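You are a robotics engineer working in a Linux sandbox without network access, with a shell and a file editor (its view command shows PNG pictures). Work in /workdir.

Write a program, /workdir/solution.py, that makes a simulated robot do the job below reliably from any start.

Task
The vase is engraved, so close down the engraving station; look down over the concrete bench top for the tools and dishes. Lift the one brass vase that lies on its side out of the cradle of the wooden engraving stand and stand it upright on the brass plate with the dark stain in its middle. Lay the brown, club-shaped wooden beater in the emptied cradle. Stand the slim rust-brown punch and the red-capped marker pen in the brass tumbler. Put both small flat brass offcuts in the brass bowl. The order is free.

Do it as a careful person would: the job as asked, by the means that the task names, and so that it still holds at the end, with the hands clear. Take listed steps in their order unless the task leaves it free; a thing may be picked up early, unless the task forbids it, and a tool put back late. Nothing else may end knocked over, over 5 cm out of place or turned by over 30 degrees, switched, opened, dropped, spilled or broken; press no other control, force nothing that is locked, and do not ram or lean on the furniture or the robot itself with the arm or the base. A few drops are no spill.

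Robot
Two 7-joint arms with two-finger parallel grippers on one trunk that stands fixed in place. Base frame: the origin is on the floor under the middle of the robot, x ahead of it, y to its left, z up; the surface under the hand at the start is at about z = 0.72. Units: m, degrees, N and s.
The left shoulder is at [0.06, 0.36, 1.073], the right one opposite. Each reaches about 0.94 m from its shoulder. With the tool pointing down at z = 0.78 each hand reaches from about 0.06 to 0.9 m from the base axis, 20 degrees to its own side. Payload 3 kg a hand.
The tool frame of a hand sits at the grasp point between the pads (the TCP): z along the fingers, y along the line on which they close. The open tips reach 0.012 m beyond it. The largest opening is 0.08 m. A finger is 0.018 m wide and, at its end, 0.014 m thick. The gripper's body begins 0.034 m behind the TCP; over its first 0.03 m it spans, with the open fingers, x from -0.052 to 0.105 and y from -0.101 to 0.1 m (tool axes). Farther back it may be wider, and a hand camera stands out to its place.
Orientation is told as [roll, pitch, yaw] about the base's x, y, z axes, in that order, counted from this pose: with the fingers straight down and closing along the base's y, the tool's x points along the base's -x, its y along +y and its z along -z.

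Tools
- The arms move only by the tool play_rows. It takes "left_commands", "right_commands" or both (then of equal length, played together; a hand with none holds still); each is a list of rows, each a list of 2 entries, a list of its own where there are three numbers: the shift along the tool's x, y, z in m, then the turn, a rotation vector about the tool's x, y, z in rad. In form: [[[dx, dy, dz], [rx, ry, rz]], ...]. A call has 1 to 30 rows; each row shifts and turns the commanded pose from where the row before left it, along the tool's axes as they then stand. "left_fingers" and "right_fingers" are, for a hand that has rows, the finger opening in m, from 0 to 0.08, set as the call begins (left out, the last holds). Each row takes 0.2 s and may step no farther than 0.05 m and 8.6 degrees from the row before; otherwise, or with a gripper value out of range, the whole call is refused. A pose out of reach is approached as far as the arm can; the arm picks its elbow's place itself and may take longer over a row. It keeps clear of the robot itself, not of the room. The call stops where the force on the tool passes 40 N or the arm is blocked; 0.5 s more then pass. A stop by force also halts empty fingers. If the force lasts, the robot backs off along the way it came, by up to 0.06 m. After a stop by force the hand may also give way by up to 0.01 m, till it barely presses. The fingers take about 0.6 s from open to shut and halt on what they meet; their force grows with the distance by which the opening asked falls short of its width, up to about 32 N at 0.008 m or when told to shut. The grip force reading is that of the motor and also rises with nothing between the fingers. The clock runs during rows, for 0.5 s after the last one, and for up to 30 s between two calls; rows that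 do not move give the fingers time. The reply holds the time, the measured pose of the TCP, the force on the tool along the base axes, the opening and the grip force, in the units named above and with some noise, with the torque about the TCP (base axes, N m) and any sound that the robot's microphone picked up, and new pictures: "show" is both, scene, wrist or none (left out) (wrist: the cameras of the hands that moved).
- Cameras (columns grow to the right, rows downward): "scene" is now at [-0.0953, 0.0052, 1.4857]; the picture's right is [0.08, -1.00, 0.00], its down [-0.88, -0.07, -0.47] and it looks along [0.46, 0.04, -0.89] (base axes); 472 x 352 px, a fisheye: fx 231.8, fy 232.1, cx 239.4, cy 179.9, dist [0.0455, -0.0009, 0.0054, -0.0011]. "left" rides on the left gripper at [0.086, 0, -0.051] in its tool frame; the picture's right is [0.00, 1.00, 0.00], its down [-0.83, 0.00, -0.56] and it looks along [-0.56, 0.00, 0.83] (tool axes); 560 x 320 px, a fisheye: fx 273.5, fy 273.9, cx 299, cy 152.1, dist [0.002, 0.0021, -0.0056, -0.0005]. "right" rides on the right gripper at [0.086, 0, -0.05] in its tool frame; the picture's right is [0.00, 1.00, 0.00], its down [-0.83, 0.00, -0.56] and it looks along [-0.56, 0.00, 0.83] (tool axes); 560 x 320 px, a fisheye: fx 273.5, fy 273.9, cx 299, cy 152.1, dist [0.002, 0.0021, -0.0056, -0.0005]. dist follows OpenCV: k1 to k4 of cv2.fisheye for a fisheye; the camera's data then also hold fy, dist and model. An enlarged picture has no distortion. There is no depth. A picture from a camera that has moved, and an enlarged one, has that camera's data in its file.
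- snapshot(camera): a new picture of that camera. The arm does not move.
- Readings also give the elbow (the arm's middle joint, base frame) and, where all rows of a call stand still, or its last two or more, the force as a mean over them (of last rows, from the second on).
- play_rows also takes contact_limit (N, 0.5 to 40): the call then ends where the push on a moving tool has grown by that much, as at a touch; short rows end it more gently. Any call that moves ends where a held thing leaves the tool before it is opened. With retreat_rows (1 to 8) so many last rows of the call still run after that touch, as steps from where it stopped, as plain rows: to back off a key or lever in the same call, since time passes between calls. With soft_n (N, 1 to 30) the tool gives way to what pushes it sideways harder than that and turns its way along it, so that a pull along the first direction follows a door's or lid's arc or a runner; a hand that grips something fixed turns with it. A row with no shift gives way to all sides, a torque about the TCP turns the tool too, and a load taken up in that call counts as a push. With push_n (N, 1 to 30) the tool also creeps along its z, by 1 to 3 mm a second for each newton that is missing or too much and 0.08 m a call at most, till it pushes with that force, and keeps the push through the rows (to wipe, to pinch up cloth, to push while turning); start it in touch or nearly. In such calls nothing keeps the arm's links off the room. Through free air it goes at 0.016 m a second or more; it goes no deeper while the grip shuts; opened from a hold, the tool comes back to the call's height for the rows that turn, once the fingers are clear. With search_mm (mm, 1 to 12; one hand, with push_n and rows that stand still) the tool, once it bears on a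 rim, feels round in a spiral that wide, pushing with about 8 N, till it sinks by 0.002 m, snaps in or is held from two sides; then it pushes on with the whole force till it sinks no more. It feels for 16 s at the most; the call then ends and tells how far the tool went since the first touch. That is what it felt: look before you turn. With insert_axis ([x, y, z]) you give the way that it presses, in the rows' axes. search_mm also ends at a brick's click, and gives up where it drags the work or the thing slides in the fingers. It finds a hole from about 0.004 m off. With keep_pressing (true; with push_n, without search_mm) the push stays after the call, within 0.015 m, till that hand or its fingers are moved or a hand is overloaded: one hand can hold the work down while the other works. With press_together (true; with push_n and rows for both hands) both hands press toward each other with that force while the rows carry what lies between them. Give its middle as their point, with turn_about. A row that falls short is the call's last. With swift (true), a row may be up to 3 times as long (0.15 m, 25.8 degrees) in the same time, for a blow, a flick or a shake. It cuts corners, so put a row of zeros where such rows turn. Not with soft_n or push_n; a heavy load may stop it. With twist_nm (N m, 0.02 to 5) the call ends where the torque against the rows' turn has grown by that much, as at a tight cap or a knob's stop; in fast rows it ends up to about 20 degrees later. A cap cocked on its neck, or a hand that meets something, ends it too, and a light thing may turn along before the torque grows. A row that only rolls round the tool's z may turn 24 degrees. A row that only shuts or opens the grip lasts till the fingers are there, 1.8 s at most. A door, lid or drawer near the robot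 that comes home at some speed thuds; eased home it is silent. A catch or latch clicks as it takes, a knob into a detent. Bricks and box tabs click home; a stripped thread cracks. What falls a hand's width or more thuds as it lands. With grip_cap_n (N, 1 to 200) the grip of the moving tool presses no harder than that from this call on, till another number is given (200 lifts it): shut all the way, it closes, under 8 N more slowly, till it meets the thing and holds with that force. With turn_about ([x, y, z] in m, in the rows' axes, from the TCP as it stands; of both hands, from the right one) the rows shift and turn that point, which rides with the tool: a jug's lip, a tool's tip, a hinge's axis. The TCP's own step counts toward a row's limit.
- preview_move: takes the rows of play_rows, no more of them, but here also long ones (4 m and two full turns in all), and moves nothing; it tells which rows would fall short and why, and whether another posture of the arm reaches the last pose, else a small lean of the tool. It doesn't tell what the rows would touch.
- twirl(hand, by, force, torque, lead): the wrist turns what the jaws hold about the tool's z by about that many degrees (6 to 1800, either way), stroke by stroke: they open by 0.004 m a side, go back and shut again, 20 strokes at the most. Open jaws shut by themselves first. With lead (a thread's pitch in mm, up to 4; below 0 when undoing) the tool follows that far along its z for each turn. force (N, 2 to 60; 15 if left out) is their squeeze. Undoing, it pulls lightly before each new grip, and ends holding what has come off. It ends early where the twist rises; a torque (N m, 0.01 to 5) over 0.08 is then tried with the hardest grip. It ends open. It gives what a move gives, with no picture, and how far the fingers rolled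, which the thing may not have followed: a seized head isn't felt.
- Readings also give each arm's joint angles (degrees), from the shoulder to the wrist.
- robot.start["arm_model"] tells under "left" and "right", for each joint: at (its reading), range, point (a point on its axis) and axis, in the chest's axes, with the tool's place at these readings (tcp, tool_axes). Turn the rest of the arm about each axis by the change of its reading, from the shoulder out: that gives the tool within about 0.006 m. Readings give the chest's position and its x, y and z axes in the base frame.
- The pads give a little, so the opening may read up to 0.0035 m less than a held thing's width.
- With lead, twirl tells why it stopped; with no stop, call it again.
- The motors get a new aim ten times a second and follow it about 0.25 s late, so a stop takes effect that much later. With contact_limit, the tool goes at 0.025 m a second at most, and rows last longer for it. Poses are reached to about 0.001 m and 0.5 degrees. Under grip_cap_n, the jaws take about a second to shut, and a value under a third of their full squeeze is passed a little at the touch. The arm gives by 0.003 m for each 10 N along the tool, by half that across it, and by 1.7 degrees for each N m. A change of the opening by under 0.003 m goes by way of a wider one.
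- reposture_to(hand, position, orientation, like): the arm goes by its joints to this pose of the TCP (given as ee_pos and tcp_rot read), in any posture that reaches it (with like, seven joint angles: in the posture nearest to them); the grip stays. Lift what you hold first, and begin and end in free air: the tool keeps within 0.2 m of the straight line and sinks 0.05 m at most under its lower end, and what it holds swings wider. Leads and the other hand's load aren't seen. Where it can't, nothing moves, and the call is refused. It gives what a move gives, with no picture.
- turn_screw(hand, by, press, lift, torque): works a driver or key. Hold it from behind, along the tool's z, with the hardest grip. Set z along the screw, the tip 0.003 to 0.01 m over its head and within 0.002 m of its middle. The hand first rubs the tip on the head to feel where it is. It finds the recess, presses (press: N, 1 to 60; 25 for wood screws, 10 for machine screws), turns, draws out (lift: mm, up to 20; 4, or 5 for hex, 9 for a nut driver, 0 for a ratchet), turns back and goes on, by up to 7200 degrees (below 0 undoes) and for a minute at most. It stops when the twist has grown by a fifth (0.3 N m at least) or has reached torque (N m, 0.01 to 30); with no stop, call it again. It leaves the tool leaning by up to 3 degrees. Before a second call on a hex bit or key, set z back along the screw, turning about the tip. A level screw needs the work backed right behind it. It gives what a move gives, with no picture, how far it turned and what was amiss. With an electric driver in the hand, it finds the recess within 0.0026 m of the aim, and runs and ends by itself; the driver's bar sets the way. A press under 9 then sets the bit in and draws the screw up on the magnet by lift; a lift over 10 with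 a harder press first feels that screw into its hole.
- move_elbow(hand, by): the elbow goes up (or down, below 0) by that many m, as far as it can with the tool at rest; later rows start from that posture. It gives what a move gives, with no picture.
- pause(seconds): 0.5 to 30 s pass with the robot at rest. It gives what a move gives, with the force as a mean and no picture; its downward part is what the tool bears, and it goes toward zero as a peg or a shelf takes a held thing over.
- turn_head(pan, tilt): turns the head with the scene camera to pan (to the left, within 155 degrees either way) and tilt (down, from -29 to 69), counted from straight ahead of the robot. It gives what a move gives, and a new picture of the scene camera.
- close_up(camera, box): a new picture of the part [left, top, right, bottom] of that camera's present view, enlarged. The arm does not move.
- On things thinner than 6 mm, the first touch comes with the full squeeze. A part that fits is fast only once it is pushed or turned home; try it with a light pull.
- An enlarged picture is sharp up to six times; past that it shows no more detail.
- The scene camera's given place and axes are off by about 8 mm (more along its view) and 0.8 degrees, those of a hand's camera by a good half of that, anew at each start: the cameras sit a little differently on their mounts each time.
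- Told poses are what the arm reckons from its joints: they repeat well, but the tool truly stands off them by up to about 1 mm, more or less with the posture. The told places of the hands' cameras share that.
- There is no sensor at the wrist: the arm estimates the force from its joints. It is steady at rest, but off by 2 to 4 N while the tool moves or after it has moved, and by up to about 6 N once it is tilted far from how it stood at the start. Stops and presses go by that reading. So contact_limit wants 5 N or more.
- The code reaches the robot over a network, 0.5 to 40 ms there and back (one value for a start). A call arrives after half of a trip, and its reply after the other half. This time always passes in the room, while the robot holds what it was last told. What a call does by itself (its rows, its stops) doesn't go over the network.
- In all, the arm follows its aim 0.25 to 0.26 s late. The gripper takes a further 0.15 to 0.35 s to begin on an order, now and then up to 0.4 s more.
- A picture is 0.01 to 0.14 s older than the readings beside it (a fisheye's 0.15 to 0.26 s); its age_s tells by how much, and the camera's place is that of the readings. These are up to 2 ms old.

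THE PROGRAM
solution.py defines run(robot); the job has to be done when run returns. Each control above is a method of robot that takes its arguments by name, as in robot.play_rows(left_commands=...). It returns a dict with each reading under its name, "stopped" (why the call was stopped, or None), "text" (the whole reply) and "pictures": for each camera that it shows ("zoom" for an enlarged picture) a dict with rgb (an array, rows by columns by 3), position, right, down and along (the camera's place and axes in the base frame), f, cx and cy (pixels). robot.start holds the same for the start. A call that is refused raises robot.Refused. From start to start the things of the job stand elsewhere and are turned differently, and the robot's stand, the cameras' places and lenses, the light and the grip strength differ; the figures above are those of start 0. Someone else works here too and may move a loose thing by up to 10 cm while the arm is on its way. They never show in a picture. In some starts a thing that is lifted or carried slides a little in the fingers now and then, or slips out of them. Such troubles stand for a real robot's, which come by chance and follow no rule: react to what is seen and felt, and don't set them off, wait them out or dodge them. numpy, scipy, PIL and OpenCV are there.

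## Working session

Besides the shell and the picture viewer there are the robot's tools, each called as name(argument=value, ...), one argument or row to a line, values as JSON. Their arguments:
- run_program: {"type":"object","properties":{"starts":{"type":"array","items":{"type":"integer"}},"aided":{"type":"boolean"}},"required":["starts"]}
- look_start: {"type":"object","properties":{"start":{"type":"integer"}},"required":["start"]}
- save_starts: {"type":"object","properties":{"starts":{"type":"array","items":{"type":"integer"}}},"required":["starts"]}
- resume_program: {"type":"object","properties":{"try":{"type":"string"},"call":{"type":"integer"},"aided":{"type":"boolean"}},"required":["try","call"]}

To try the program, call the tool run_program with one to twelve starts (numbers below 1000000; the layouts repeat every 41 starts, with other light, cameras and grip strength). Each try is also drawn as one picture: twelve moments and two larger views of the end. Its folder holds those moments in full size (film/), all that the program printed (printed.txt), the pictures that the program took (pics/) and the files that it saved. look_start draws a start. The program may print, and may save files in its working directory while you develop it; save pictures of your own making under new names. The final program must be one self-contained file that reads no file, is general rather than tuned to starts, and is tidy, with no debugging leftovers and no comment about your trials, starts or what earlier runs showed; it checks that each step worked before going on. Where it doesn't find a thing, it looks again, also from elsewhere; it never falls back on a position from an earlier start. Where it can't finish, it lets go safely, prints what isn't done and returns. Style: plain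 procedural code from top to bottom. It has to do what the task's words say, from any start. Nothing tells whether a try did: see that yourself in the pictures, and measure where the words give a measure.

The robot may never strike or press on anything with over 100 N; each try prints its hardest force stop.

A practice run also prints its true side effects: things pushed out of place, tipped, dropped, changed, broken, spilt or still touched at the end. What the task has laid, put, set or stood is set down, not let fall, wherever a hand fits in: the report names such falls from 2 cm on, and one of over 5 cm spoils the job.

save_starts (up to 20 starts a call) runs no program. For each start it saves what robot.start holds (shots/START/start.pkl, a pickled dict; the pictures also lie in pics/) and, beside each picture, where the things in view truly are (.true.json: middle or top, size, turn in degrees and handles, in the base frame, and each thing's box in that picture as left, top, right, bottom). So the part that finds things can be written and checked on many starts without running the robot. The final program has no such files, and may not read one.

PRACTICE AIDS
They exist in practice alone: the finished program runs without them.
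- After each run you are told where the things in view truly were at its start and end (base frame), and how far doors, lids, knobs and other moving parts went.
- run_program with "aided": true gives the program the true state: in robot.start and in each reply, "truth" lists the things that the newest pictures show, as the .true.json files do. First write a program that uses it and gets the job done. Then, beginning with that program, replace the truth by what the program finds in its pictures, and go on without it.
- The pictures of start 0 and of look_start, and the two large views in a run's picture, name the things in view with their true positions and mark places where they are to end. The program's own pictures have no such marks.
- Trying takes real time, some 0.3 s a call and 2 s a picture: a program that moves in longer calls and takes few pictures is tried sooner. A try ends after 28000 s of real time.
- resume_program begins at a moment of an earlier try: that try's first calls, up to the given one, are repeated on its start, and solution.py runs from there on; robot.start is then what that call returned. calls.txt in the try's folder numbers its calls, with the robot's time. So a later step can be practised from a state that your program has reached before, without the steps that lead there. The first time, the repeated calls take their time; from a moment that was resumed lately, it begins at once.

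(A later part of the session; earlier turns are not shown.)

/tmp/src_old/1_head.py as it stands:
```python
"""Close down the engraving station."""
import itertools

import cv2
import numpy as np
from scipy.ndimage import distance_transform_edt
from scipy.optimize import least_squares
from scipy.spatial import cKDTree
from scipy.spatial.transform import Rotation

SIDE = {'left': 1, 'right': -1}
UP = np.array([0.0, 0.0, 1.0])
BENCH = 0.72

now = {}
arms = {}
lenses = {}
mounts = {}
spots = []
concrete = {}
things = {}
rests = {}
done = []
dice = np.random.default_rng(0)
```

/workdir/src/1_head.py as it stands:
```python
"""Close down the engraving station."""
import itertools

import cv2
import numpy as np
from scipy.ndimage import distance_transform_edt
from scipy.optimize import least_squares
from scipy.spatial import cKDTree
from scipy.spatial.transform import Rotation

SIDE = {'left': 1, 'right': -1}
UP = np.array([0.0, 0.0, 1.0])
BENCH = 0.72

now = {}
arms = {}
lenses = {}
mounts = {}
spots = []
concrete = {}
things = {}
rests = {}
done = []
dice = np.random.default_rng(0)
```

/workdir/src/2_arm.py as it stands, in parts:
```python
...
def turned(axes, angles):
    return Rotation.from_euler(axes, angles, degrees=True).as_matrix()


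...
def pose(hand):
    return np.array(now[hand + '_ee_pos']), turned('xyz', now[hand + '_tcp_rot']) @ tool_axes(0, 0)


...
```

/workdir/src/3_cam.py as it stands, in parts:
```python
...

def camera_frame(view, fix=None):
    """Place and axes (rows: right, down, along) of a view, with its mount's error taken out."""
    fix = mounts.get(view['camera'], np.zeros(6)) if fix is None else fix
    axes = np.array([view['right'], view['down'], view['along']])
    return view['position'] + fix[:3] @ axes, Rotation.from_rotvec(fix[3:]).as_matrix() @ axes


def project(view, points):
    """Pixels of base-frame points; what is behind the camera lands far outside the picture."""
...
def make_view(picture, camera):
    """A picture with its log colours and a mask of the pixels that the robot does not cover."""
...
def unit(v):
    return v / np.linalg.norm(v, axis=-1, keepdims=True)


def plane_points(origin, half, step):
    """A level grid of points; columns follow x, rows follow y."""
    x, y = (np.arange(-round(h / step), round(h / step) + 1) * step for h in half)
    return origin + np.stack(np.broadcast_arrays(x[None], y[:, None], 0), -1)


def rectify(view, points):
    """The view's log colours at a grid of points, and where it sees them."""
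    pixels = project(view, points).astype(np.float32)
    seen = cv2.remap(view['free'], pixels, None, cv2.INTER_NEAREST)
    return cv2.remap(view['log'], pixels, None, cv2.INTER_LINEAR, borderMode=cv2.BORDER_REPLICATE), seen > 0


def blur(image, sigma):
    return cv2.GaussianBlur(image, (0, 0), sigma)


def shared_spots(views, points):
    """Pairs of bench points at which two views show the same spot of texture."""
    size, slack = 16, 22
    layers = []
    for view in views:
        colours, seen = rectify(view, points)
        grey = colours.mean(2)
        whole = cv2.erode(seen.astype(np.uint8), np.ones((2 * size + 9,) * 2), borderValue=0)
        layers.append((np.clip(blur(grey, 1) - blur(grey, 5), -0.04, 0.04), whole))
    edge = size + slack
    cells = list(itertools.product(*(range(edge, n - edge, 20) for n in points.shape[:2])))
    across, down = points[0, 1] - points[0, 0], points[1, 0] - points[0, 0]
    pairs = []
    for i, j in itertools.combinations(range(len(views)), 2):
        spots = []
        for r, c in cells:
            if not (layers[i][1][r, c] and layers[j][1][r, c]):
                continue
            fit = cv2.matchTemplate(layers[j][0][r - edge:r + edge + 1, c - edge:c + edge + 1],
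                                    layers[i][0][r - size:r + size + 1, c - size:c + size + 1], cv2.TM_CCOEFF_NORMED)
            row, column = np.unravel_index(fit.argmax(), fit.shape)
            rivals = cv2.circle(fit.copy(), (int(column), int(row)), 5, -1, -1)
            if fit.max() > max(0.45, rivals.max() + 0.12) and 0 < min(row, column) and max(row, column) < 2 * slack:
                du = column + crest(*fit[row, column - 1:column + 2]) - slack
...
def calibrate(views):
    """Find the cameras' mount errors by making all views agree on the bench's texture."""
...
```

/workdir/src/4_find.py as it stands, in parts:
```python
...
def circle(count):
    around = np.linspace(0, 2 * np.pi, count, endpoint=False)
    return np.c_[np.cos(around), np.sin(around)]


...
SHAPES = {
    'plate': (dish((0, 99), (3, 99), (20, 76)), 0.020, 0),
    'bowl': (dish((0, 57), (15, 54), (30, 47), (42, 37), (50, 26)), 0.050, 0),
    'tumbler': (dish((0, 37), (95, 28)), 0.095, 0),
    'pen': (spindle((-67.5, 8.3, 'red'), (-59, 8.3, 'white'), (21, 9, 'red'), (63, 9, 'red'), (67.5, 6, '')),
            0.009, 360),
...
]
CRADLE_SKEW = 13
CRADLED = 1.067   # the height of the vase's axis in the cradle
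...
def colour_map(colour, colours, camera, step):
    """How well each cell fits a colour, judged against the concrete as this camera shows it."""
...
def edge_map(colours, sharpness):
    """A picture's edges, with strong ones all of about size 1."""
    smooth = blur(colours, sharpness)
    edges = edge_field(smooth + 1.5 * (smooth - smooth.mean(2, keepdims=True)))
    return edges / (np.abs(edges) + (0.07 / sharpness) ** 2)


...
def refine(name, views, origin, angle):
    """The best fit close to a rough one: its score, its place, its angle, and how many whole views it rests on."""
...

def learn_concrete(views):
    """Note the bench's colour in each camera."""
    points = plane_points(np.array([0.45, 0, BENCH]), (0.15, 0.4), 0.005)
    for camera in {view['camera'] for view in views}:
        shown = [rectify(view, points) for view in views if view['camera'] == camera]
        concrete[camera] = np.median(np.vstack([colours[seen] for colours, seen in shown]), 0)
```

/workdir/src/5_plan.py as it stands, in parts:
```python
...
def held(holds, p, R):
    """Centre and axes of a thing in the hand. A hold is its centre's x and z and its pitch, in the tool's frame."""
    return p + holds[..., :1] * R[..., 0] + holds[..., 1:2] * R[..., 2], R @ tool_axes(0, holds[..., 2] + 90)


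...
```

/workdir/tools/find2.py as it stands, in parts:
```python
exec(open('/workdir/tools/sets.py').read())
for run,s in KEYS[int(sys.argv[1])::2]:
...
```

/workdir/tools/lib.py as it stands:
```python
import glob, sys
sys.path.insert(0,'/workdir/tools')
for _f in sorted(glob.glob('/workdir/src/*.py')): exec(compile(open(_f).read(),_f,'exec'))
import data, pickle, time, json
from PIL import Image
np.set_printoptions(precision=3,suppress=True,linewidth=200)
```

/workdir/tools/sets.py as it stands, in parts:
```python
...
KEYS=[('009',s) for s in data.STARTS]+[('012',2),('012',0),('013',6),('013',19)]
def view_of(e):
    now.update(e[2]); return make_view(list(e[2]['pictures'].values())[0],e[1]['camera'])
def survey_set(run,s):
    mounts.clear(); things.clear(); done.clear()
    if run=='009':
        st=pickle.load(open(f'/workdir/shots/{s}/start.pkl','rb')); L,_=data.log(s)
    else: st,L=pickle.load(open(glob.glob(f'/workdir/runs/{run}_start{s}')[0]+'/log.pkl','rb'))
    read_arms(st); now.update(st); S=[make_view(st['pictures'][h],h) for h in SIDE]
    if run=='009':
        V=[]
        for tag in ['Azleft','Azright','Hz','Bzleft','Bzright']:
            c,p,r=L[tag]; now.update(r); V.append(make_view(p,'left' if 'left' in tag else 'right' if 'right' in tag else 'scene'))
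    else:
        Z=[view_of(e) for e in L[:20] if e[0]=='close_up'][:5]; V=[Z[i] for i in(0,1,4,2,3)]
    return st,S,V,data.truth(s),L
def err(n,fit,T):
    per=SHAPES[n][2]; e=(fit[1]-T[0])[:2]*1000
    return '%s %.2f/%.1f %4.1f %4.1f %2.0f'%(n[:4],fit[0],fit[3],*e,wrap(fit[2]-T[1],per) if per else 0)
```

View /tmp/a.png

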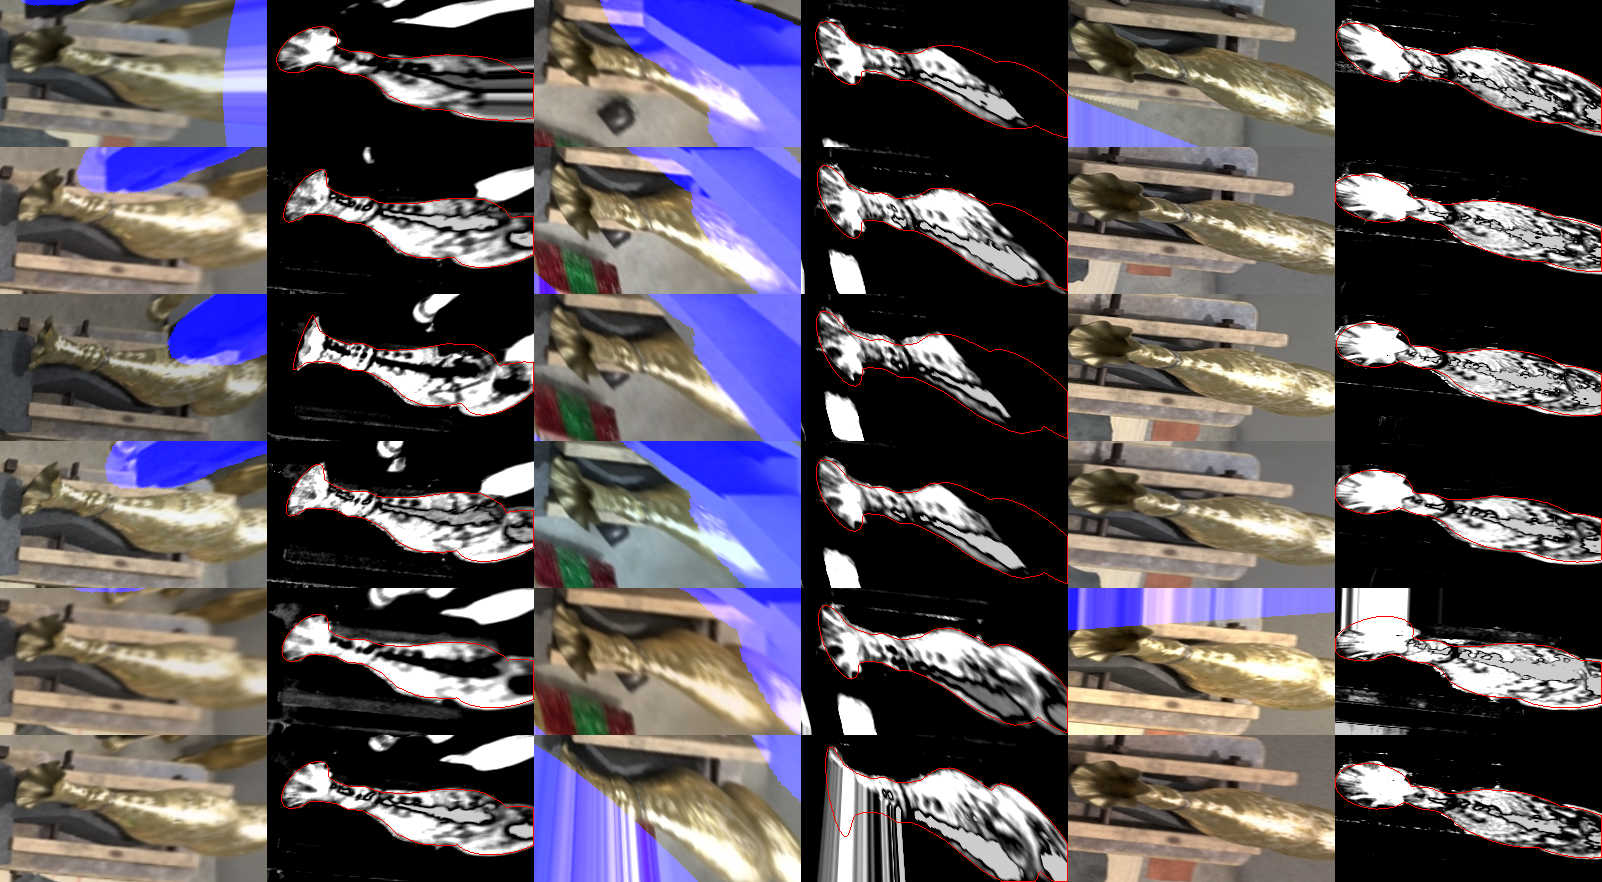

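```bash
cd /workdir && python3 - <<'E'
s=open('src/4_find.py').read()
s=s.replace('''def learn_concrete(views):''','''def contour(name, centres, axes, eye):
    """Points round the outline of a round thing in many poses, with their radii, colours and whether they exist."""
    pieces = SHAPES[name][0]
    knots, radii = np.array([rings[0, 0, :2] for rings, _ in pieces] + [pieces[-1][0][1, 0, :2]]).T
    x = np.linspace(knots[0], knots[-1], 24)
    r = np.interp(x, knots, radii)
    along = axes[:, None, :, 0]
    spine = centres[:, None] + x[:, None] * along
    axial = ((eye - spine) * along).sum(2)
    radial = eye - spine - axial[..., None] * along
    cosine = (r + np.gradient(r, x) * axial) / np.linalg.norm(radial, axis=2)
    side = np.arccos(np.clip(cosine, -1, 1))
    front = np.linspace(side[:, -1], 2 * np.pi * (axial[:, -1] > 0) - side[:, -1], 9, axis=1)[:, 1:-1]
    back = np.linspace(2 * np.pi * (axial[:, 0] < 0) - side[:, 0], side[:, 0], 9, axis=1)[:, 1:-1]
    around = np.hstack([side, front, -side[:, ::-1], back])[..., None]
    i = np.r_[0:24, [23] * 7, 23:-1:-1, [0] * 7]
    facing = unit(radial)[:, i]
    points = spine[:, i] + r[i, None] * (np.cos(around) * facing + np.sin(around) * np.cross(along, facing))
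    colours = np.array([colour for _, colour in pieces])[np.searchsorted(knots[1:-1], x[i])]
    return points, r[i], colours, (np.abs(cosine[:, i]) < 1) | (i % 23 == 0)


def sample(image, pixels):
    """A picture's values at pixels given as complex numbers; nothing outside it."""
    return cv2.remap(image, np.float32(pixels.real), np.float32(pixels.imag), cv2.INTER_LINEAR)


def likeness(name, layers, centres, axes, lowest):
    """How well a round thing's outline and colours fit the views, in many poses; and on how many whole views."""
    total, shown = 0, 0
    for view, edges, maps in layers:
        eye = camera_frame(view)[0]
        points, radii, colours, real = contour(name, centres, axes, eye)
        pixels = project(view, points) @ [1, 1j]
        outward = np.exp(1j * np.angle(np.roll(pixels, -1, 1) - np.roll(pixels, 1, 1))) * OUT
        metre = outward * view['f'] / np.linalg.norm(points - eye, axis=2)
        fit = (sample(edges, pixels) @ [1, -1j] * outward ** 2).real
        for colour, image in maps.items():
            inside, outside = pixels - metre * np.minimum(0.6 * radii, 0.008), pixels + metre * 0.004
            fit += (sample(image, inside) - sample(image, outside)) * (colours == colour)
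        seen = real * (points[..., 2] > lowest) * sample(view['free'], pixels)
        total, shown = total + (fit * seen).mean(1) / 2, shown + seen.mean(1)
    return total / np.maximum(shown + 0.05, 0.6), shown


def fit_pose(name, views, pose_of, spread, count=4000, lowest=0):
    """The changes, each within its spread, at which pose_of gives the pose that fits the views best.

    Also given: the score of that pose, the best score close to no change, and on how many whole views they rest."""
    spread, layers = np.array(spread), []
    for view in views:
        step = np.linalg.norm(pose_of(0 * spread[None])[0] - view['position']) / view['f']
        edges = edge_map(view['log'], max(1, 0.001 / step))
        maps = {colour: np.float32(colour_map(colour, blur(view['log'], 0.8), view['camera'], step))
                for colour in {colour for _, colour in SHAPES[name][0]} - {''}}
        layers.append((view, np.float32(np.dstack([edges.real, edges.imag])), maps))
    changes = dice.uniform(-1, 1, (count, len(spread))) * np.where(np.arange(count) < 300, 0.1, 1)[:, None]
    for size in (0.12, 0.06, 0.03, 0.015, 0):
        scores, shown = likeness(name, layers, *pose_of(changes * spread), lowest)
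        unchanged = scores[:300].max() if size == 0.12 else unchanged
        best = np.argsort(-scores)[:40]
        if not size:
            return changes[best[0]] * spread, scores[best[0]], unchanged, shown[best[0]]
        steps = size * dice.normal(size=(40, 40, len(spread))) * (np.arange(40) > 0)[:, None, None]
        changes = np.clip(changes[best] + steps, -1, 1).reshape(-1, len(spread))


def learn_concrete(views):''')
s=s.replace("CRADLE_SKEW = 13","OUT = 1j\nCRADLE_SKEW = 13")
open('src/4_find.py','w').write(s)
s=open('tools/sets.py').read()
s=s.replace("if e[0]=='close_up'][:5]","if e[0]!='mark' and 'box' in e[1]][:5]")
open('tools/sets.py','w').write(s)
E
cat > /tmp/v.py <<'E'
exec(open('/workdir/tools/sets.py').read())
rows=[]
for s in (15,8):
    st,S,V,T,L=survey_set('009',s); calibrate(V); learn_concrete(V); ims=[]
    c,p,r=L['Hv']; now.update(r); S.append(make_view(p,'scene')); print(p['rgb'].shape)
    for v in S:
        im=v['rgb'].copy(); im[v['free']==0,2]=255
        P,rad,col,real=contour('vase',T['vase'][0][None],turned('z',13)[None],camera_frame(v)[0])
        px=project(v,P)@[1,1j]; o=np.exp(1j*np.angle(np.roll(px,-1,1)-np.roll(px,1,1)))*OUT
        for a,b,k in zip(px[0],o[0],real[0]):
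            if k: cv2.line(im,(round(a.real),round(a.imag)),(round((a+6*b).real),round((a+6*b).imag)),(255,0,0),1)
        ims.append(cv2.resize(im,None,fx=400/im.shape[0],fy=400/im.shape[0]))
    rows.append(np.hstack(ims))
Image.fromarray(np.vstack(rows)).save('/tmp/a.png')
E
python3 /tmp/v.py
```

```text
(472, 472, 3)
(472, 472, 3)
```

View /tmp/a.png

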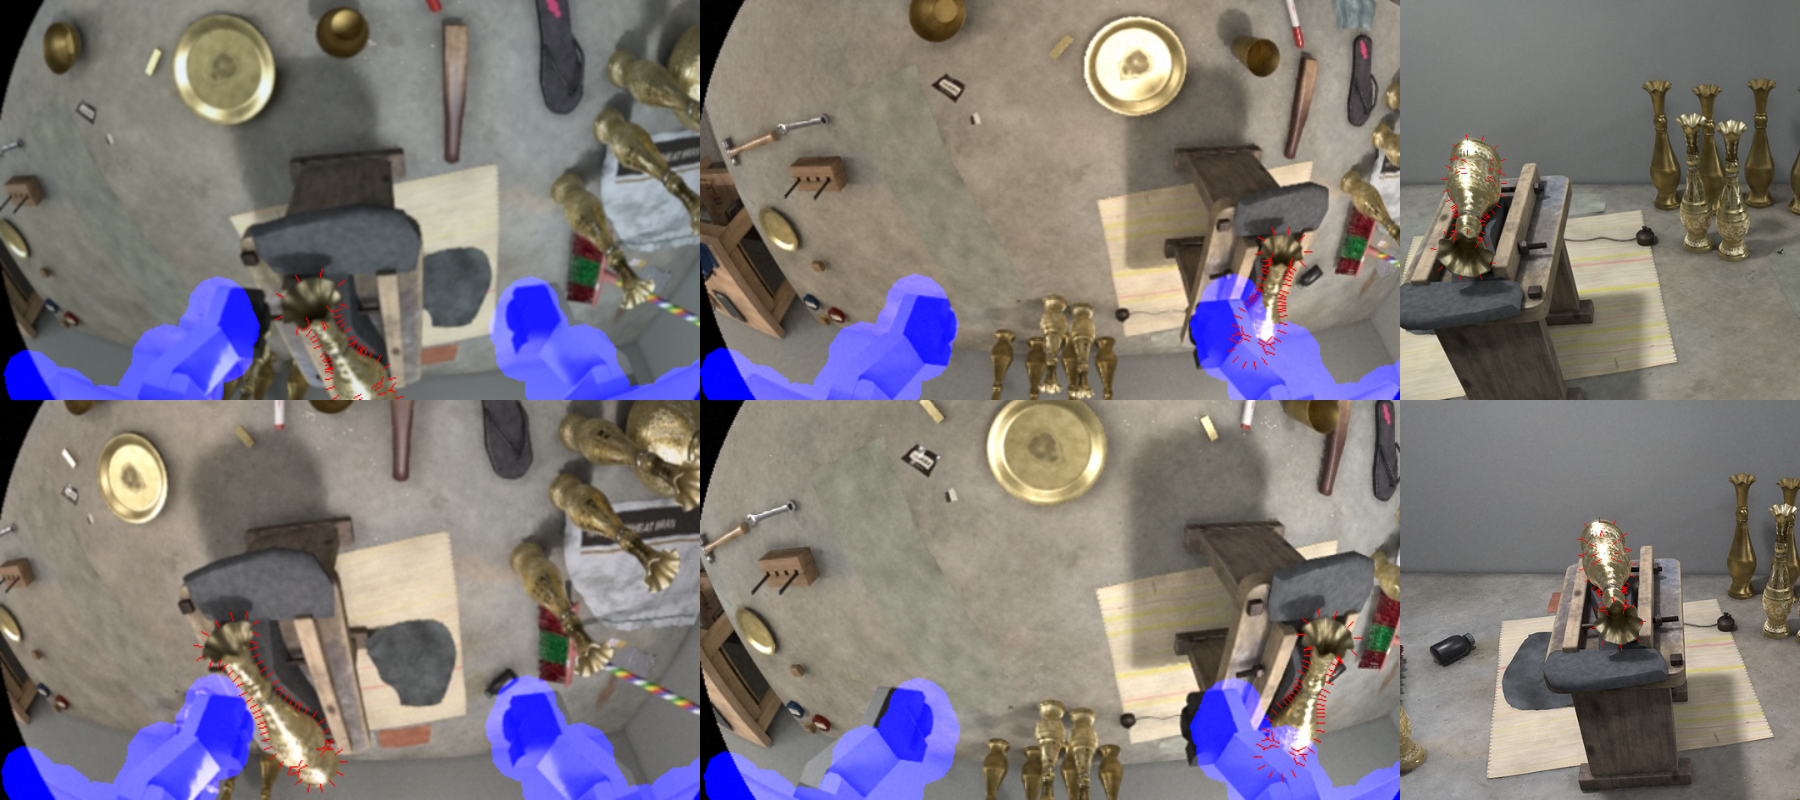

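```bash
cd /workdir && python3 - <<'E'
s=open('src/3_cam.py').read()
old=s[s.index('def shared_spots'):]
new='''def texture(view):
    """The bench's fine texture as a view shows it, where whole patches of it are seen, and the rays to it."""
    points = plane_points(np.array([0.48, 0, BENCH]), (0.32, 0.75), 0.0015)
    colours, seen = rectify(view, points)
    grey = colours.mean(2)
    whole = cv2.erode(seen.astype(np.uint8), np.ones((2 * PATCH + 9,) * 2), borderValue=0)
    eye, axes = camera_frame(view)
    return view, np.clip(blur(grey, 1) - blur(grey, 5), -0.04, 0.04), whole, np.float32((points - eye) @ axes.T)


def crest(before, top, after):
    """Where the parabola through three samples peaks, from the middle one."""
    return 0.5 * (before - after) / min(before - 2 * top + after, -1e-9)


def shared_spots(one, other):
    """Pairs of rays along which two views see the same spot of texture."""
    (_, image, whole, rays), (_, other_image, other_whole, other_rays) = one, other
    edge, spots = PATCH + SLACK, []
    for r, c in itertools.product(*(range(edge, n - edge, 20) for n in image.shape)):
        if not (whole[r, c] and other_whole[r, c]):
            continue
        fit = cv2.matchTemplate(other_image[r - edge:r + edge + 1, c - edge:c + edge + 1],
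                                image[r - PATCH:r + PATCH + 1, c - PATCH:c + PATCH + 1], cv2.TM_CCOEFF_NORMED)
        row, column = np.unravel_index(fit.argmax(), fit.shape)
        rivals = cv2.circle(fit.copy(), (int(column), int(row)), 5, -1, -1)
        if fit.max() > max(0.45, rivals.max() + 0.12) and 0 < min(row, column) and max(row, column) < 2 * SLACK:
            across = column + crest(*fit[row, column - 1:column + 2]) - SLACK
            down = row + crest(*fit[row - 1:row + 2, column]) - SLACK
            steps = other_rays[[r, r + 1], [c + 1, c]] - other_rays[r, c]
            spots.append((rays[r, c], other_rays[r, c] + [across, down] @ steps))
    return np.reshape(spots, (-1, 2, 3))


def calibrate(views):
    """Find the cameras' mount errors by making these views and the first ones agree on the bench's texture."""
    for view in views:
        new = texture(view)
        ties.extend((view, old[0], shared_spots(new, old)) for old in textures)
        if len(textures) < 5:
            textures.append(new)
    spread = np.tile([0.004] * 3 + [0.007] * 3, 3)

    def on_bench(view, rays, fixes):
        eye, axes = camera_frame(view, fixes[CAMERAS.index(view['camera'])])
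        rays = rays @ axes
        return (eye + rays * (BENCH - eye[2]) / rays[:, 2:])[:, :2]

    def misfit(x):
        fixes = (x * spread).reshape(-1, 6)
        gaps = [(on_bench(a, s[:, 0], fixes) - on_bench(b, s[:, 1], fixes)).ravel() for a, b, s in ties if len(s)]
        return np.concatenate(gaps + [x * 0.0006]) / 0.0006

    x = least_squares(misfit, np.zeros(len(spread)), loss='soft_l1').x
    mounts.update(zip(CAMERAS, (least_squares(misfit, x, loss='cauchy').x * spread).reshape(-1, 6)))
    return misfit(x)
'''
s=s.replace(old,new).replace("def camera_frame","""CAMERAS = ('scene', 'left', 'right')
PATCH, SLACK = 16, 22   # half the side of a patch of texture, and how far it is looked for, in cells


def camera_frame""",1)
open('src/3_cam.py','w').write(s)
s=open('src/1_head.py').read().replace("spots = []\n","textures = []\nties = []\n")
open('src/1_head.py','w').write(s)
s=open('tools/sets.py').read().replace("mounts.clear();","mounts.clear(); textures.clear(); ties.clear();")
s+='''
REN={'long offcut':'first offcut','short offcut':'second offcut'}
def events(L):
    """(tag args, things, done, log entries with pictures, truth) for each marked look"""
    TR={}
    for i,e in enumerate(L):
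        if e[0]!='mark': TR.update({REN.get(k,k):v for k,v in e[3].items()}); continue
        if e[1][0]=='end': continue
        j=next(j for j in range(i+1,len(L)) if L[j][0]=='mark')
        P=[x for x in L[i+1:j] if x[2].get('pictures')]
        for x in P: TR.update({REN.get(k,k):v for k,v in x[3].items()})
        a=tuple(REN.get(x,x) if isinstance(x,str) else x for x in e[1])
        yield a,{REN.get(k,k):v for k,v in e[2].items()},[REN.get(k,k) for k in e[3]],P,dict(TR)
def tpose(k,t):
    c=np.array(t.get('centre',t.get('top')))
    if k in('plate','bowl','tumbler'): c[2]=BENCH+SHAPES[k][1]
    if k.endswith('offcut'): c[2]+=0.002
    return c,t['yaw']+(90 if k in('vase','cradle') else 0)
RUNS=[('012',2),('012',0),('013',0),('013',6),('013',12),('013',19),('013',27),('013',40)]
'''
open('tools/sets.py','w').write(s)
E
cat > /tmp/c.py <<'E'
exec(open('/workdir/tools/sets.py').read())
for run,s in RUNS[1:][int(sys.argv[1])::2]:
    st,S,V,T,L=survey_set(run,s); r=calibrate(V); learn_concrete(V); print(s,(np.abs(r)<2).sum()//2,*[np.round(v*1000).astype(int) for v in mounts.values()])
    k=0
    for a,th,dn,P,TR in events(L):
        if a[0]!='around' or k>6: continue
        k+=1
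        things.update(th); views=[view_of(e) for e in P]; n=a[1]; c,yaw=tpose(n,TR[n])
        w=min(views,key=lambda v:np.linalg.norm(v['position']-c))
        o=[err(n,refine(n,[w],c,yaw),(c,yaw))]; t=time.time(); n0=sum(len(x[2]) for x in ties)
        calibrate([w]); t=time.time()-t
        o+=[err(n,refine(n,[w],c,yaw),(c,yaw)),err(n,refine(n,V,c,yaw),(c,yaw))]
        print('  ',w['camera'][0],' | '.join(o),sum(len(x[2]) for x in ties)-n0,np.round(mounts[w['camera']]*1000).astype(int),round(t,1),flush=True)
E
export OMP_NUM_THREADS=1 OPENBLAS_NUM_THREADS=1; python3 /tmp/c.py 0 > /tmp/f0 2>&1 & python3 /tmp/c.py 1 > /tmp/f1 2>&1; wait; cat /tmp/f0 /tmp/f1
```

```text
0 1105 [3 1 5 1 1 1] [-2  0 -1  9  7  2] [2 0 9 5 3 3]
   l firs 0.62/1.0  0.6 -0.5 -0 | firs 0.62/1.0 -1.0  0.5 -0 | firs 0.64/3.0  0.6  0.1  0 283 [-3  2 -3  6  5  2] 0.3
   l seco 0.60/1.0  1.7  2.2  0 | seco 0.60/1.0  2.1  1.9  0 | seco 0.65/5.0  0.0 -1.7 -0 232 [-2  2 -3  7  6  2] 0.3
   l punc 0.80/1.0  1.3 -0.4  0 | punc 0.80/1.0  1.2 -0.6  0 | punc 0.86/4.4  0.7 -0.6  0 212 [-2  2 -3  7  6  2] 0.4
   l punc 0.84/1.0  1.3  1.2 -0 | punc 0.84/1.0  1.3  1.0 -0 | punc 0.01/4.6 -8.0  2.4 -4 162 [-2  1 -4  7  6  2] 0.4
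6 1245 [-1  7  4  3  6 -4] [-2  1  4 -3 -7  3] [-4 -2 -2 -4 -4  4]
   l firs 0.71/1.0 -2.6 -2.3  0 | firs 0.71/1.0  0.5 -2.7  0 | firs 0.61/4.1  0.3 -2.6  0 318 [ 2  1  4 -3 -2  4] 0.3
   l seco 0.64/1.0  1.8  0.8 -1 | seco 0.64/1.0  1.1  0.3 -0 | seco 0.62/4.6 -0.3 -4.6  0 199 [ 1  1  4 -4 -3  3] 0.4
   l punc 0.86/1.0  0.1 -0.6  0 | punc 0.85/1.0 -0.2 -0.8  0 | punc 0.84/4.1 -0.7 -1.6  0 145 [ 1  1  4 -4 -4  3] 0.5
   l punc 0.84/1.0  0.1 -0.3  0 | punc 0.84/1.0  0.0 -0.7  0 | punc 0.01/5.0  9.0  3.1  3 160 [ 0  1  4 -4 -4  3] 0.5
   l pen 0.74/1.0 -2.3  0.1  0 | pen 0.74/1.0 -2.2 -0.0  0 | pen 0.74/3.0  0.1 -0.1  0 118 [ 1  1  4 -4 -4  3] 0.7
   l pen 0.80/1.0  0.0 -1.0 -0 | pen 0.80/1.0 -0.2 -1.3 -0 | pen 0.00/5.0 -2.3 12.0 -0 178 [ 0  1  4 -4 -4  2] 0.8
   l vase 0.53/0.5 -1.8 -1.3  0 | vase 0.53/0.5 -2.1 -1.2  0 | vase 0.50/0.9  2.4  0.6  1 402 [ 0  1  3 -4 -5  4] 0.7
19 1086 [ 7 -3  9 -1 23  9] [ 0  2 -3  5 -8  1] [-4 -5  2  1  2  4]
   r firs 0.70/1.0 -1.8 -0.9  1 | firs 0.69/1.0 -1.0 -0.5  1 | firs 0.60/2.3  0.8 -0.9  1 179 [-3 -4  2  0  3  4] 0.2
   r seco 0.66/1.0 -1.2  1.0  0 | seco 0.66/1.0 -1.8  1.9  0 | seco 0.63/4.6  0.7 -1.5 -1 252 [-3 -4  2 -1  3  4] 0.3
   r punc 0.87/0.9  0.0 -1.2  0 | punc 0.88/0.9 -0.1 -1.0  0 | punc 0.84/4.4 -0.6 -0.2  0 217 [-3 -3  3 -1  3  4] 0.4
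   r pen 0.74/1.0 -0.2 -2.1 -1 | pen 0.74/1.0 -0.2 -2.1 -1 | pen 0.72/4.4 -0.7 -0.7 -0 227 [-3 -3  3 -1  3  4] 0.4
40 1505 [12  3  5 -3 -5  2] [-4  0  5 -8  3 -2] [-4 -7  2  4  5 -2]
   l firs 0.66/1.0 -1.1  1.9 -0 | firs 0.65/1.0 -0.7  0.2  0 | firs 0.67/4.2  0.1 -1.1  0 351 [-3 -1  5 -7  3 -2] 0.4
   l seco 0.62/1.0 -3.1 -1.2  0 | seco 0.62/1.0 -2.7 -1.3  0 | seco 0.62/4.0 -2.1 -2.0  0 201 [-3 -1  5 -7  3 -2] 0.4
   l pen 0.76/0.8 -1.2 -2.0 -0 | pen 0.76/0.8 -1.5 -1.9 -0 | pen 0.73/3.0 -0.9 -2.1 -0 445 [-4 -1  5 -8  3 -3] 0.4
   r punc 0.82/1.0  1.0 -2.8  0 | punc 0.81/1.0  0.6 -2.1  0 | punc 0.83/2.7 -1.3 -2.0  0 121 [-4 -7  2  4  4 -2] 0.4
   l vase 0.55/0.5  0.8 -0.1  0 | vase 0.54/0.5  1.0 -0.2  0 | vase 0.54/0.4  2.6 -3.1  1 419 [-4  0  5 -8  2 -3] 0.6
   l punc 0.82/1.0 -1.1  0.0  0 | punc 0.81/1.0 -0.7 -0.5  0 | punc 0.01/4.0 -0.0 -12.0  5 128 [-3  0  5 -8  3 -3] 0.6
   l beat 0.77/0.9  0.4  0.0 -0 | beat 0.77/0.9  0.3 -0.1 -0 | beat 0.71/2.0 -1.9 -0.5 -0 51 [-3  0  5 -8  3 -3] 0.5
0 1106 [2 1 7 0 1 1] [-1  2  0  7  8  1] [ 2  1 10  4  3  3]
   l firs 0.63/1.0 -1.1 -0.2 -0 | firs 0.63/1.0 -1.3  0.9 -0 | firs 0.65/3.0  0.4  0.8 -0 283 [-3  2 -2  6  6  2] 0.3
   l seco 0.60/1.0  1.0  1.1  0 | seco 0.59/1.0  1.7  1.5  0 | seco 0.65/5.0  0.0 -1.7  0 237 [-2  2 -3  7  7  2] 0.3
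   l punc 0.81/1.0  1.2 -0.4  0 | punc 0.81/1.0  1.0 -0.5  0 | punc 0.86/4.4  0.6 -0.8  0 209 [-2  2 -3  7  7  2] 0.4
   l punc 0.83/1.0  0.1 -0.1  0 | punc 0.83/1.0  0.3  0.1  0 | punc 0.01/4.6 -10.6 -0.3 -6 90 [-2  2 -3  6  7  2] 0.5
   l pen 0.75/1.0  0.9 -1.9 -0 | pen 0.75/1.0  0.8 -2.0 -0 | pen 0.74/3.1  0.7 -2.1 -0 289 [-2  2 -3  6  7  2] 0.6
   l pen 0.80/1.0 -0.1 -0.8  0 | pen 0.80/1.0  0.0 -0.6  0 | pen 0.14/4.3 12.0 10.5 -6 105 [-2  2 -3  6  7  2] 0.6
   l vase 0.59/0.6  3.2  1.2  0 | vase 0.59/0.6  2.8  1.3  0 | vase 0.55/0.8 -3.2  0.3  1 359 [-2  2 -4  6  6  2] 0.9
12 1119 [  3  -4 -25   3  11  -1] [-1 -1  0 -3  3 -6] [ 0 -3  3  8  0  5]
   l firs 0.77/1.0  1.0  0.7 -1 | firs 0.76/1.0 -0.9 -1.4 -1 | firs 0.66/3.0 -0.4 -1.2 -0 321 [ 0  2  1 -8  4 -7] 0.5
   l seco 0.68/1.0  1.9  2.7 -1 | seco 0.68/1.0 -0.1  2.8 -1 | seco 0.60/4.2 -0.1 -0.4 -1 181 [-2  0  2 -6  2 -4] 0.5
   l punc 0.81/1.0 -1.0  0.8  0 | punc 0.81/1.0 -0.8  0.5  0 | punc 0.69/4.4 -1.0 -0.3  0 310 [-2  0  1 -5  2 -4] 0.5
   l pen 0.78/1.0 -2.0 -0.3 -0 | pen 0.78/1.0 -1.5 -0.3 -0 | pen 0.73/3.0 -1.1 -0.3 -0 190 [-2  0  2 -5  2 -3] 0.5
   r pen 0.77/1.0 -3.6 -6.1  0 | pen 0.78/1.0 -0.8 -0.7  0 | pen 0.73/3.0  1.9 -1.7 -0 175 [-1 -1  5  8  0  6] 0.6
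   l vase 0.60/0.5 -0.1  0.3  0 | vase 0.60/0.5 -0.3  0.4  0 | vase 0.54/0.9 -0.3  0.9  1 337 [-2  0  1 -5  2 -3] 1.4
   l vase 0.57/0.5 -0.1  1.2  1 | vase 0.56/0.5 -0.2  1.1  1 | vase 0.03/3.1 -4.0 -2.6  5 112 [-2  0  2 -5  2 -3] 1.5
27 1356 [-2 -1 14  5 10 -4] [ 3  4  7 -5  1 -2] [ 4 -1  6  8  4  0]
   l firs 0.73/1.0  1.6 -2.0  0 | firs 0.74/1.0  0.1  3.3  0 | firs 0.70/3.0 -1.3  3.2  1 487 [ 7  0  1 -3  4 -2] 0.5
   l seco 0.63/1.0  2.4  4.4  0 | seco 0.62/1.0 -0.1  2.9 -0 | seco 0.60/4.0 -1.3  2.8  0 158 [ 4  2  4 -4  2 -2] 0.3
   l punc 0.81/0.7 -0.4 10.1  0 | punc 0.83/0.7 -0.8 10.1  1 | punc 0.83/3.4 -1.5 -0.2 -0 341 [ 3  2  4 -4  1 -3] 0.5
   l punc 0.81/1.0 -1.1 -0.0  0 | punc 0.81/1.0 -1.0  0.1  0 | punc 0.01/4.6 -3.0 -12.0 -6 201 [ 3  2  4 -4  1 -2] 0.5
   l pen 0.75/0.8  0.5  0.2 -0 | pen 0.75/0.8  0.4  0.1 -0 | pen 0.79/2.3 -1.1  0.5 -0 90 [ 3  3  4 -4  1 -2] 0.5
   l pen 0.77/1.0 -0.2  1.2 -1 | pen 0.77/1.0  0.0  0.9 -1 | pen 0.79/2.3  0.0  6.5 -0 99 [ 3  3  3 -4  1 -2] 0.5
   l pen 0.79/1.0 -2.4 -0.5 -1 | pen 0.79/1.0 -1.7 -0.5 -1 | pen 0.00/4.0  0.1 12.0 -6 115 [ 3  3  3 -4  1 -2] 0.6
```

```bash
cd /workdir && cat > /tmp/c.py <<'E'
exec(open('/workdir/tools/sets.py').read())
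for run,s in KEYS[int(sys.argv[1])::2]:
    st,S,V,T,L=survey_set(run,s); r=calibrate(V); learn_concrete(V)
    if run=='009': c,p,r=L['Hv']; now.update(r); S.append(make_view(p,'scene'))
    else: S.append(view_of(L[10]))
    out=[]; t=time.time()
    for y in (-0.2,0,0.2,0.4):
        po=lambda ch:(np.c_[ch[:,:2]+[0.82,y],np.full(len(ch),CRADLED)],turned('z',ch[:,2:]))
        ch,sc,_,sh=fit_pose('vase',S,po,(0.14,0.12,40),12000)
        out.append(err('vase',(sc,po(ch[None])[0][0],ch[2],sh),T['vase']))
    print(s,' | '.join(out),round(time.time()-t),flush=True)
E
export OMP_NUM_THREADS=1 OPENBLAS_NUM_THREADS=1; python3 /tmp/c.py 0 > /tmp/f0 2>&1 & python3 /tmp/c.py 1 > /tmp/f1 2>&1; wait; cat /tmp/f0 /tmp/f1
```

```text
12 vase 0.20/1.3 130.8 -359.8 -5 | vase 0.20/1.8 77.1 -200.9 -14 | vase 0.55/2.8  0.7 -0.6  1 | vase 0.19/1.3 -147.0 357.8 19 4
20 vase 0.19/1.4 148.4 -337.2 -9 | vase 0.50/3.0  4.0  0.9  1 | vase 0.51/3.0  3.8  0.8  1 | vase 0.13/1.4 -95.2 387.8 24 4
27 vase 0.15/2.2 155.1 -392.7 -25 | vase 0.18/2.4 161.0 -326.4 -3 | vase 0.48/2.5 -2.5 -1.6 -0 | vase 0.48/2.5 -2.7 -1.6 -0 4
15 vase 0.17/1.4 -82.8 -669.7 -32 | vase 0.18/2.0 142.5 -340.5 -11 | vase 0.19/1.9 152.1 -275.3 -1 | vase 0.46/2.3 -0.1 -0.2  1 4
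8 vase 0.18/1.7 57.1 -369.2 -18 | vase 0.16/2.2 82.2 -291.3 -22 | vase 0.53/2.6  2.8  0.4  1 | vase 0.16/1.0 -197.0 310.0 17 4
2 vase 0.19/1.6 102.0 -359.3 -18 | vase 0.53/2.6  2.8 -0.3  1 | vase 0.53/2.6  2.8 -0.1  1 | vase 0.11/2.0 -87.3 313.3 15 4
6 vase 0.15/1.2 57.0 -525.4 -53 | vase 0.15/2.3 163.7 -286.3 -18 | vase 0.50/2.3  3.0  0.9  1 | vase 0.11/2.7 -18.0 93.3 -6 4
7 vase 0.15/1.6 134.3 -297.8  3 | vase 0.48/2.6 -5.3 -0.8  1 | vase 0.48/2.6 -5.1 -0.7  1 | vase 0.14/1.6 -38.4 364.4 12 4
24 vase 0.18/1.6 116.3 -345.3 -22 | vase 0.52/2.6  2.5  1.1  1 | vase 0.21/2.6 26.1 20.0  8 | vase 0.17/1.8 -133.2 414.0 20 4
13 vase 0.23/1.2 -19.3 -117.0 -43 | vase 0.46/2.9  2.7  1.9  1 | vase 0.15/1.8 -123.2 337.7 15 | vase 0.15/2.0 -126.6 426.7 15 4
40 vase 0.16/1.7 -89.1 -731.0 -32 | vase 0.19/1.9 156.1 -314.2 -18 | vase 0.19/1.9 156.2 -313.6 -19 | vase 0.48/2.7  1.0 -2.5  1 4
34 vase 0.19/2.2 172.7 -293.2 -7 | vase 0.18/2.2 172.8 -293.3 -8 | vase 0.47/2.6 -1.7 -0.5  1 | vase 0.12/2.2 169.4 70.0  2 4
0 vase 0.16/2.1 133.0 -312.8 -28 | vase 0.15/1.9  6.7 -40.0 -14 | vase 0.42/2.1  0.6 -0.1  1 | vase 0.18/1.3 -147.0 360.0 21 4
19 vase 0.19/1.7 103.7 -313.8 -11 | vase 0.17/2.5  8.3 -41.7 -18 | vase 0.51/2.6  1.5  0.8  0 | vase 0.13/1.7 -147.0 323.2 27 4
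```

```bash
cd /workdir && cat > /tmp/c.py <<'E'
exec(open('/workdir/tools/sets.py').read())
for run,s in RUNS[int(sys.argv[1])::2]:
    st,S,V,T,L=survey_set(run,s) if s!=2 else survey_set(run,s); r=calibrate(V); learn_concrete(V); print(s); nb=0
    for a,th,dn,P,TR in events(L):
        if a[0]=='around' and len(ties)<40:
            views=[view_of(e) for e in P]; calibrate([min(views,key=lambda v:np.linalg.norm(v['position']-th[a[1]][0]))])
        if a[0]!='goal' or 'offcut' in a[1]: continue
        _,n,hand,hold,spot=a; views=[view_of(e) for e in P]; p,R=pose(hand); t=TR[n]; out=[]
        for off in ([0,0,0],dice.uniform(-1,1,3)*[.015,.015,20]):
            h0=hold+off; po=lambda ch: held(h0+ch,p,R); t0=time.time()
            ch,sc,un,sh=fit_pose(n,views,po,(0.025,0.025,35),8000)
            c,ax=held(h0+ch,p,R); e=(c-t['centre'])@R*1000; el=np.degrees(np.arcsin(abs(ax[2,0]))); el=90-el if n=='vase' else el
            out.append('%.2f/%.2f/%.1f e %4.1f %4.1f tilt %2.0f/%d d %s'%(sc,un,sh,e[0],e[2],el,t['tilt'],((ch+off)*[1000,1000,1]).round().astype(int)))
        print('  ',n[:4],'S' if spot else ' ',''.join(v['camera'][0] for v in views),' | '.join(out),round(time.time()-t0,1),flush=True)
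E
export OMP_NUM_THREADS=1 OPENBLAS_NUM_THREADS=1; python3 /tmp/c.py 0 > /tmp/f0 2>&1 & python3 /tmp/c.py 1 > /tmp/f1 2>&1; wait; cat /tmp/f0 /tmp/f1
```

```text
2
   punc   slr 0.00/0.00/0.0 e -30.2 -360.4 tilt 20/10 d [-2  2  3] | 0.00/0.00/0.0 e -25.4 -371.2 tilt  5/10 d [  2  -9 -22] 0.8
   pen   slr 0.00/0.00/0.0 e -34.4 -330.1 tilt 14/91 d [ 2 -2 -2] | 0.00/0.00/0.0 e -37.9 -335.2 tilt  1/91 d [ -1  -7 -16] 0.8
   vase   slr 0.00/0.00/0.0 e 155.5 -317.4 tilt 41/4 d [ 25  24 -21] | 0.00/0.00/0.0 e 128.7 -354.8 tilt 56/4 d [ -2 -13  -6] 0.7
   beat   slr 0.00/0.00/0.0 e 339.3 -165.5 tilt 24/6 d [-2  2  3] | 0.00/0.00/0.0 e 340.0 -154.2 tilt 15/6 d [-1 13 12] 0.8
0
   punc S slr 0.00/0.00/0.0 e -263.0 -420.7 tilt 14/90 d [2 2 3] | 0.00/0.00/0.0 e -250.0 -412.4 tilt 19/90 d [15 10 -2] 0.8
   punc   slr 0.00/0.00/0.0 e -60.1 -339.2 tilt 30/13 d [-2  0 -3] | 0.00/0.00/0.0 e -57.2 -331.3 tilt 16/13 d [ 1  8 11] 0.8
   pen S slr 0.00/0.00/0.0 e -204.4 -387.4 tilt  9/2 d [1 2 2] | 0.00/0.00/0.0 e -219.9 -390.3 tilt  9/2 d [-15  -1   2] 0.9
   pen   slr 0.00/0.00/0.0 e -42.8 -303.5 tilt 31/97 d [ 2 -1 -2] | 0.00/0.00/0.0 e -50.6 -298.5 tilt 16/97 d [-6  4 13] 0.9
   vase   slr 0.00/0.00/0.0 e -35.6 -312.9 tilt 60/1 d [2 0 2] | 0.00/0.00/0.0 e -43.5 -319.9 tilt 66/1 d [-6 -7  7] 0.8
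   beat S slr 0.00/0.00/0.0 e -35.4 -474.1 tilt  7/0 d [0 1 3] | 0.00/0.00/0.0 e -23.2 -487.2 tilt 18/0 d [ 12 -12  -8] 0.8
   beat   slr 0.00/0.00/0.0 e 285.8 -151.0 tilt 23/8 d [ 2 -1 -2] | 0.00/0.00/0.0 e 272.1 -160.9 tilt  3/8 d [-12 -10  17] 0.8
12
   punc   slr 0.00/0.00/0.0 e -159.8 -386.8 tilt 39/9 d [-2 -1  3] | 0.00/0.00/0.0 e -169.8 -383.2 tilt 45/9 d [-12   3  -4] 0.8
   pen   slr 0.00/0.00/0.0 e -312.4 -279.4 tilt 28/97 d [ 2 -1  0] | 0.00/0.00/0.0 e -311.8 -272.2 tilt 16/97 d [ 2  6 11] 0.9
   vase S slr 0.08/0.00/0.2 e 40.1 -462.8 tilt 42/88 d [ 25  25 -16] | 0.09/0.00/0.2 e 46.6 -468.3 tilt 43/88 d [ 31  20 -16] 0.7
27
   punc S slr 0.00/0.00/0.0 e -167.8 -453.9 tilt 12/98 d [ 1 -1 -3] | 0.00/0.00/0.0 e -168.0 -463.4 tilt 23/98 d [  1 -10   9] 0.7
   punc   slr 0.00/0.00/0.0 e -49.6 -373.6 tilt 21/13 d [-2 -2  1] | 0.00/0.00/0.0 e -45.4 -386.2 tilt 30/13 d [  2 -14  -8] 0.8
   pen S slr 0.00/0.00/0.0 e -171.9 -424.8 tilt 17/36 d [1 0 2] | 0.00/0.00/0.0 e -160.8 -430.3 tilt 29/36 d [ 12  -6 -11] 0.8
   pen   slr 0.00/0.00/0.0 e -38.6 -337.1 tilt 26/96 d [ 1 -1  0] | 0.00/0.00/0.0 e -23.1 -320.7 tilt 41/96 d [ 16  15 -14] 0.8
   vase   slr 0.11/0.01/0.6 e 68.6 -322.9 tilt 89/6 d [-22  18  33] | 0.14/-0.02/0.8 e 65.9 -308.8 tilt 83/6 d [-25  32  39] 0.7
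   beat S slr 0.00/0.00/0.0 e  9.9 -467.1 tilt 27/0 d [1 1 0] | 0.00/0.00/0.0 e 19.2 -478.3 tilt 11/0 d [ 11 -10  17] 0.7
0
   punc S slr 0.00/0.00/0.0 e -266.2 -420.1 tilt 14/90 d [-2  2  3] | 0.00/0.00/0.0 e -261.4 -430.9 tilt 39/90 d [  2  -9 -22] 0.8
6
   punc S slr 0.00/0.00/0.0 e -244.4 -387.9 tilt 42/90 d [ 2 -2 -2] | 0.00/0.00/0.0 e -247.9 -393.0 tilt 55/90 d [ -1  -7 -16] 0.8
   punc   slr 0.00/0.00/0.0 e -94.4 -317.9 tilt 24/12 d [-1  0 -2] | 0.00/0.00/0.0 e -95.7 -331.2 tilt 29/12 d [ -2 -13  -6] 0.8
   pen S slr 0.00/0.00/0.0 e -266.8 -367.1 tilt 14/3 d [-2  2  3] | 0.00/0.00/0.0 e -266.1 -355.8 tilt  5/3 d [-1 13 12] 0.9
   pen   slr 0.00/0.00/0.0 e -85.3 -281.7 tilt 22/97 d [2 2 3] | 0.00/0.00/0.0 e -72.3 -273.5 tilt 27/97 d [15 10 -2] 0.9
   vase   slr 0.11/0.04/0.7 e  3.2 -308.9 tilt 42/1 d [-16 -18 -16] | 0.11/0.05/0.7 e  3.1 -308.9 tilt 42/1 d [-16 -18 -16] 0.7
   beat   slr 0.00/0.00/0.0 e 215.0 -133.0 tilt 13/8 d [1 2 2] | 0.00/0.00/0.0 e 199.6 -136.0 tilt 13/8 d [-15  -1   2] 0.8
19
   punc   slr 0.00/0.00/0.0 e -66.1 -397.8 tilt 10/13 d [ 2 -1 -2] | 0.00/0.00/0.0 e -73.9 -392.9 tilt  5/13 d [-6  4 13] 0.8
   pen   slr 0.00/0.00/0.0 e -148.5 -356.9 tilt 17/97 d [2 0 2] | 0.00/0.00/0.0 e -156.5 -363.8 tilt 23/97 d [-6 -7  7] 0.9
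40
   pen   slr 0.00/0.00/0.0 e 76.7 -335.6 tilt  3/77 d [0 1 3] | 0.00/0.00/0.0 e 88.9 -348.8 tilt 14/77 d [ 12 -12  -8] 0.9
   punc S slr 0.00/0.00/0.0 e -216.7 -422.7 tilt 13/90 d [ 2 -1 -2] | 0.00/0.00/0.0 e -230.4 -432.6 tilt 32/90 d [-12 -10  17] 0.8
   vase   slr 0.04/-0.00/0.2 e 138.1 -309.4 tilt 23/1 d [ 22  16 -35] | 0.04/0.01/0.2 e 130.9 -304.2 tilt 27/1 d [ 15  21 -32] 0.7
   punc   slr 0.07/0.00/0.1 e 29.9 -319.5 tilt 74/7 d [-20  22 -35] | 0.04/0.00/0.1 e 27.4 -312.7 tilt 58/7 d [-23  29 -19] 0.8
   beat   sl 0.00/0.00/0.0 e 382.5 -187.5 tilt 57/8 d [  3 -21 -33] | 0.00/0.00/0.1 e 360.7 -149.2 tilt 17/8 d [-19  17  42] 0.5
```

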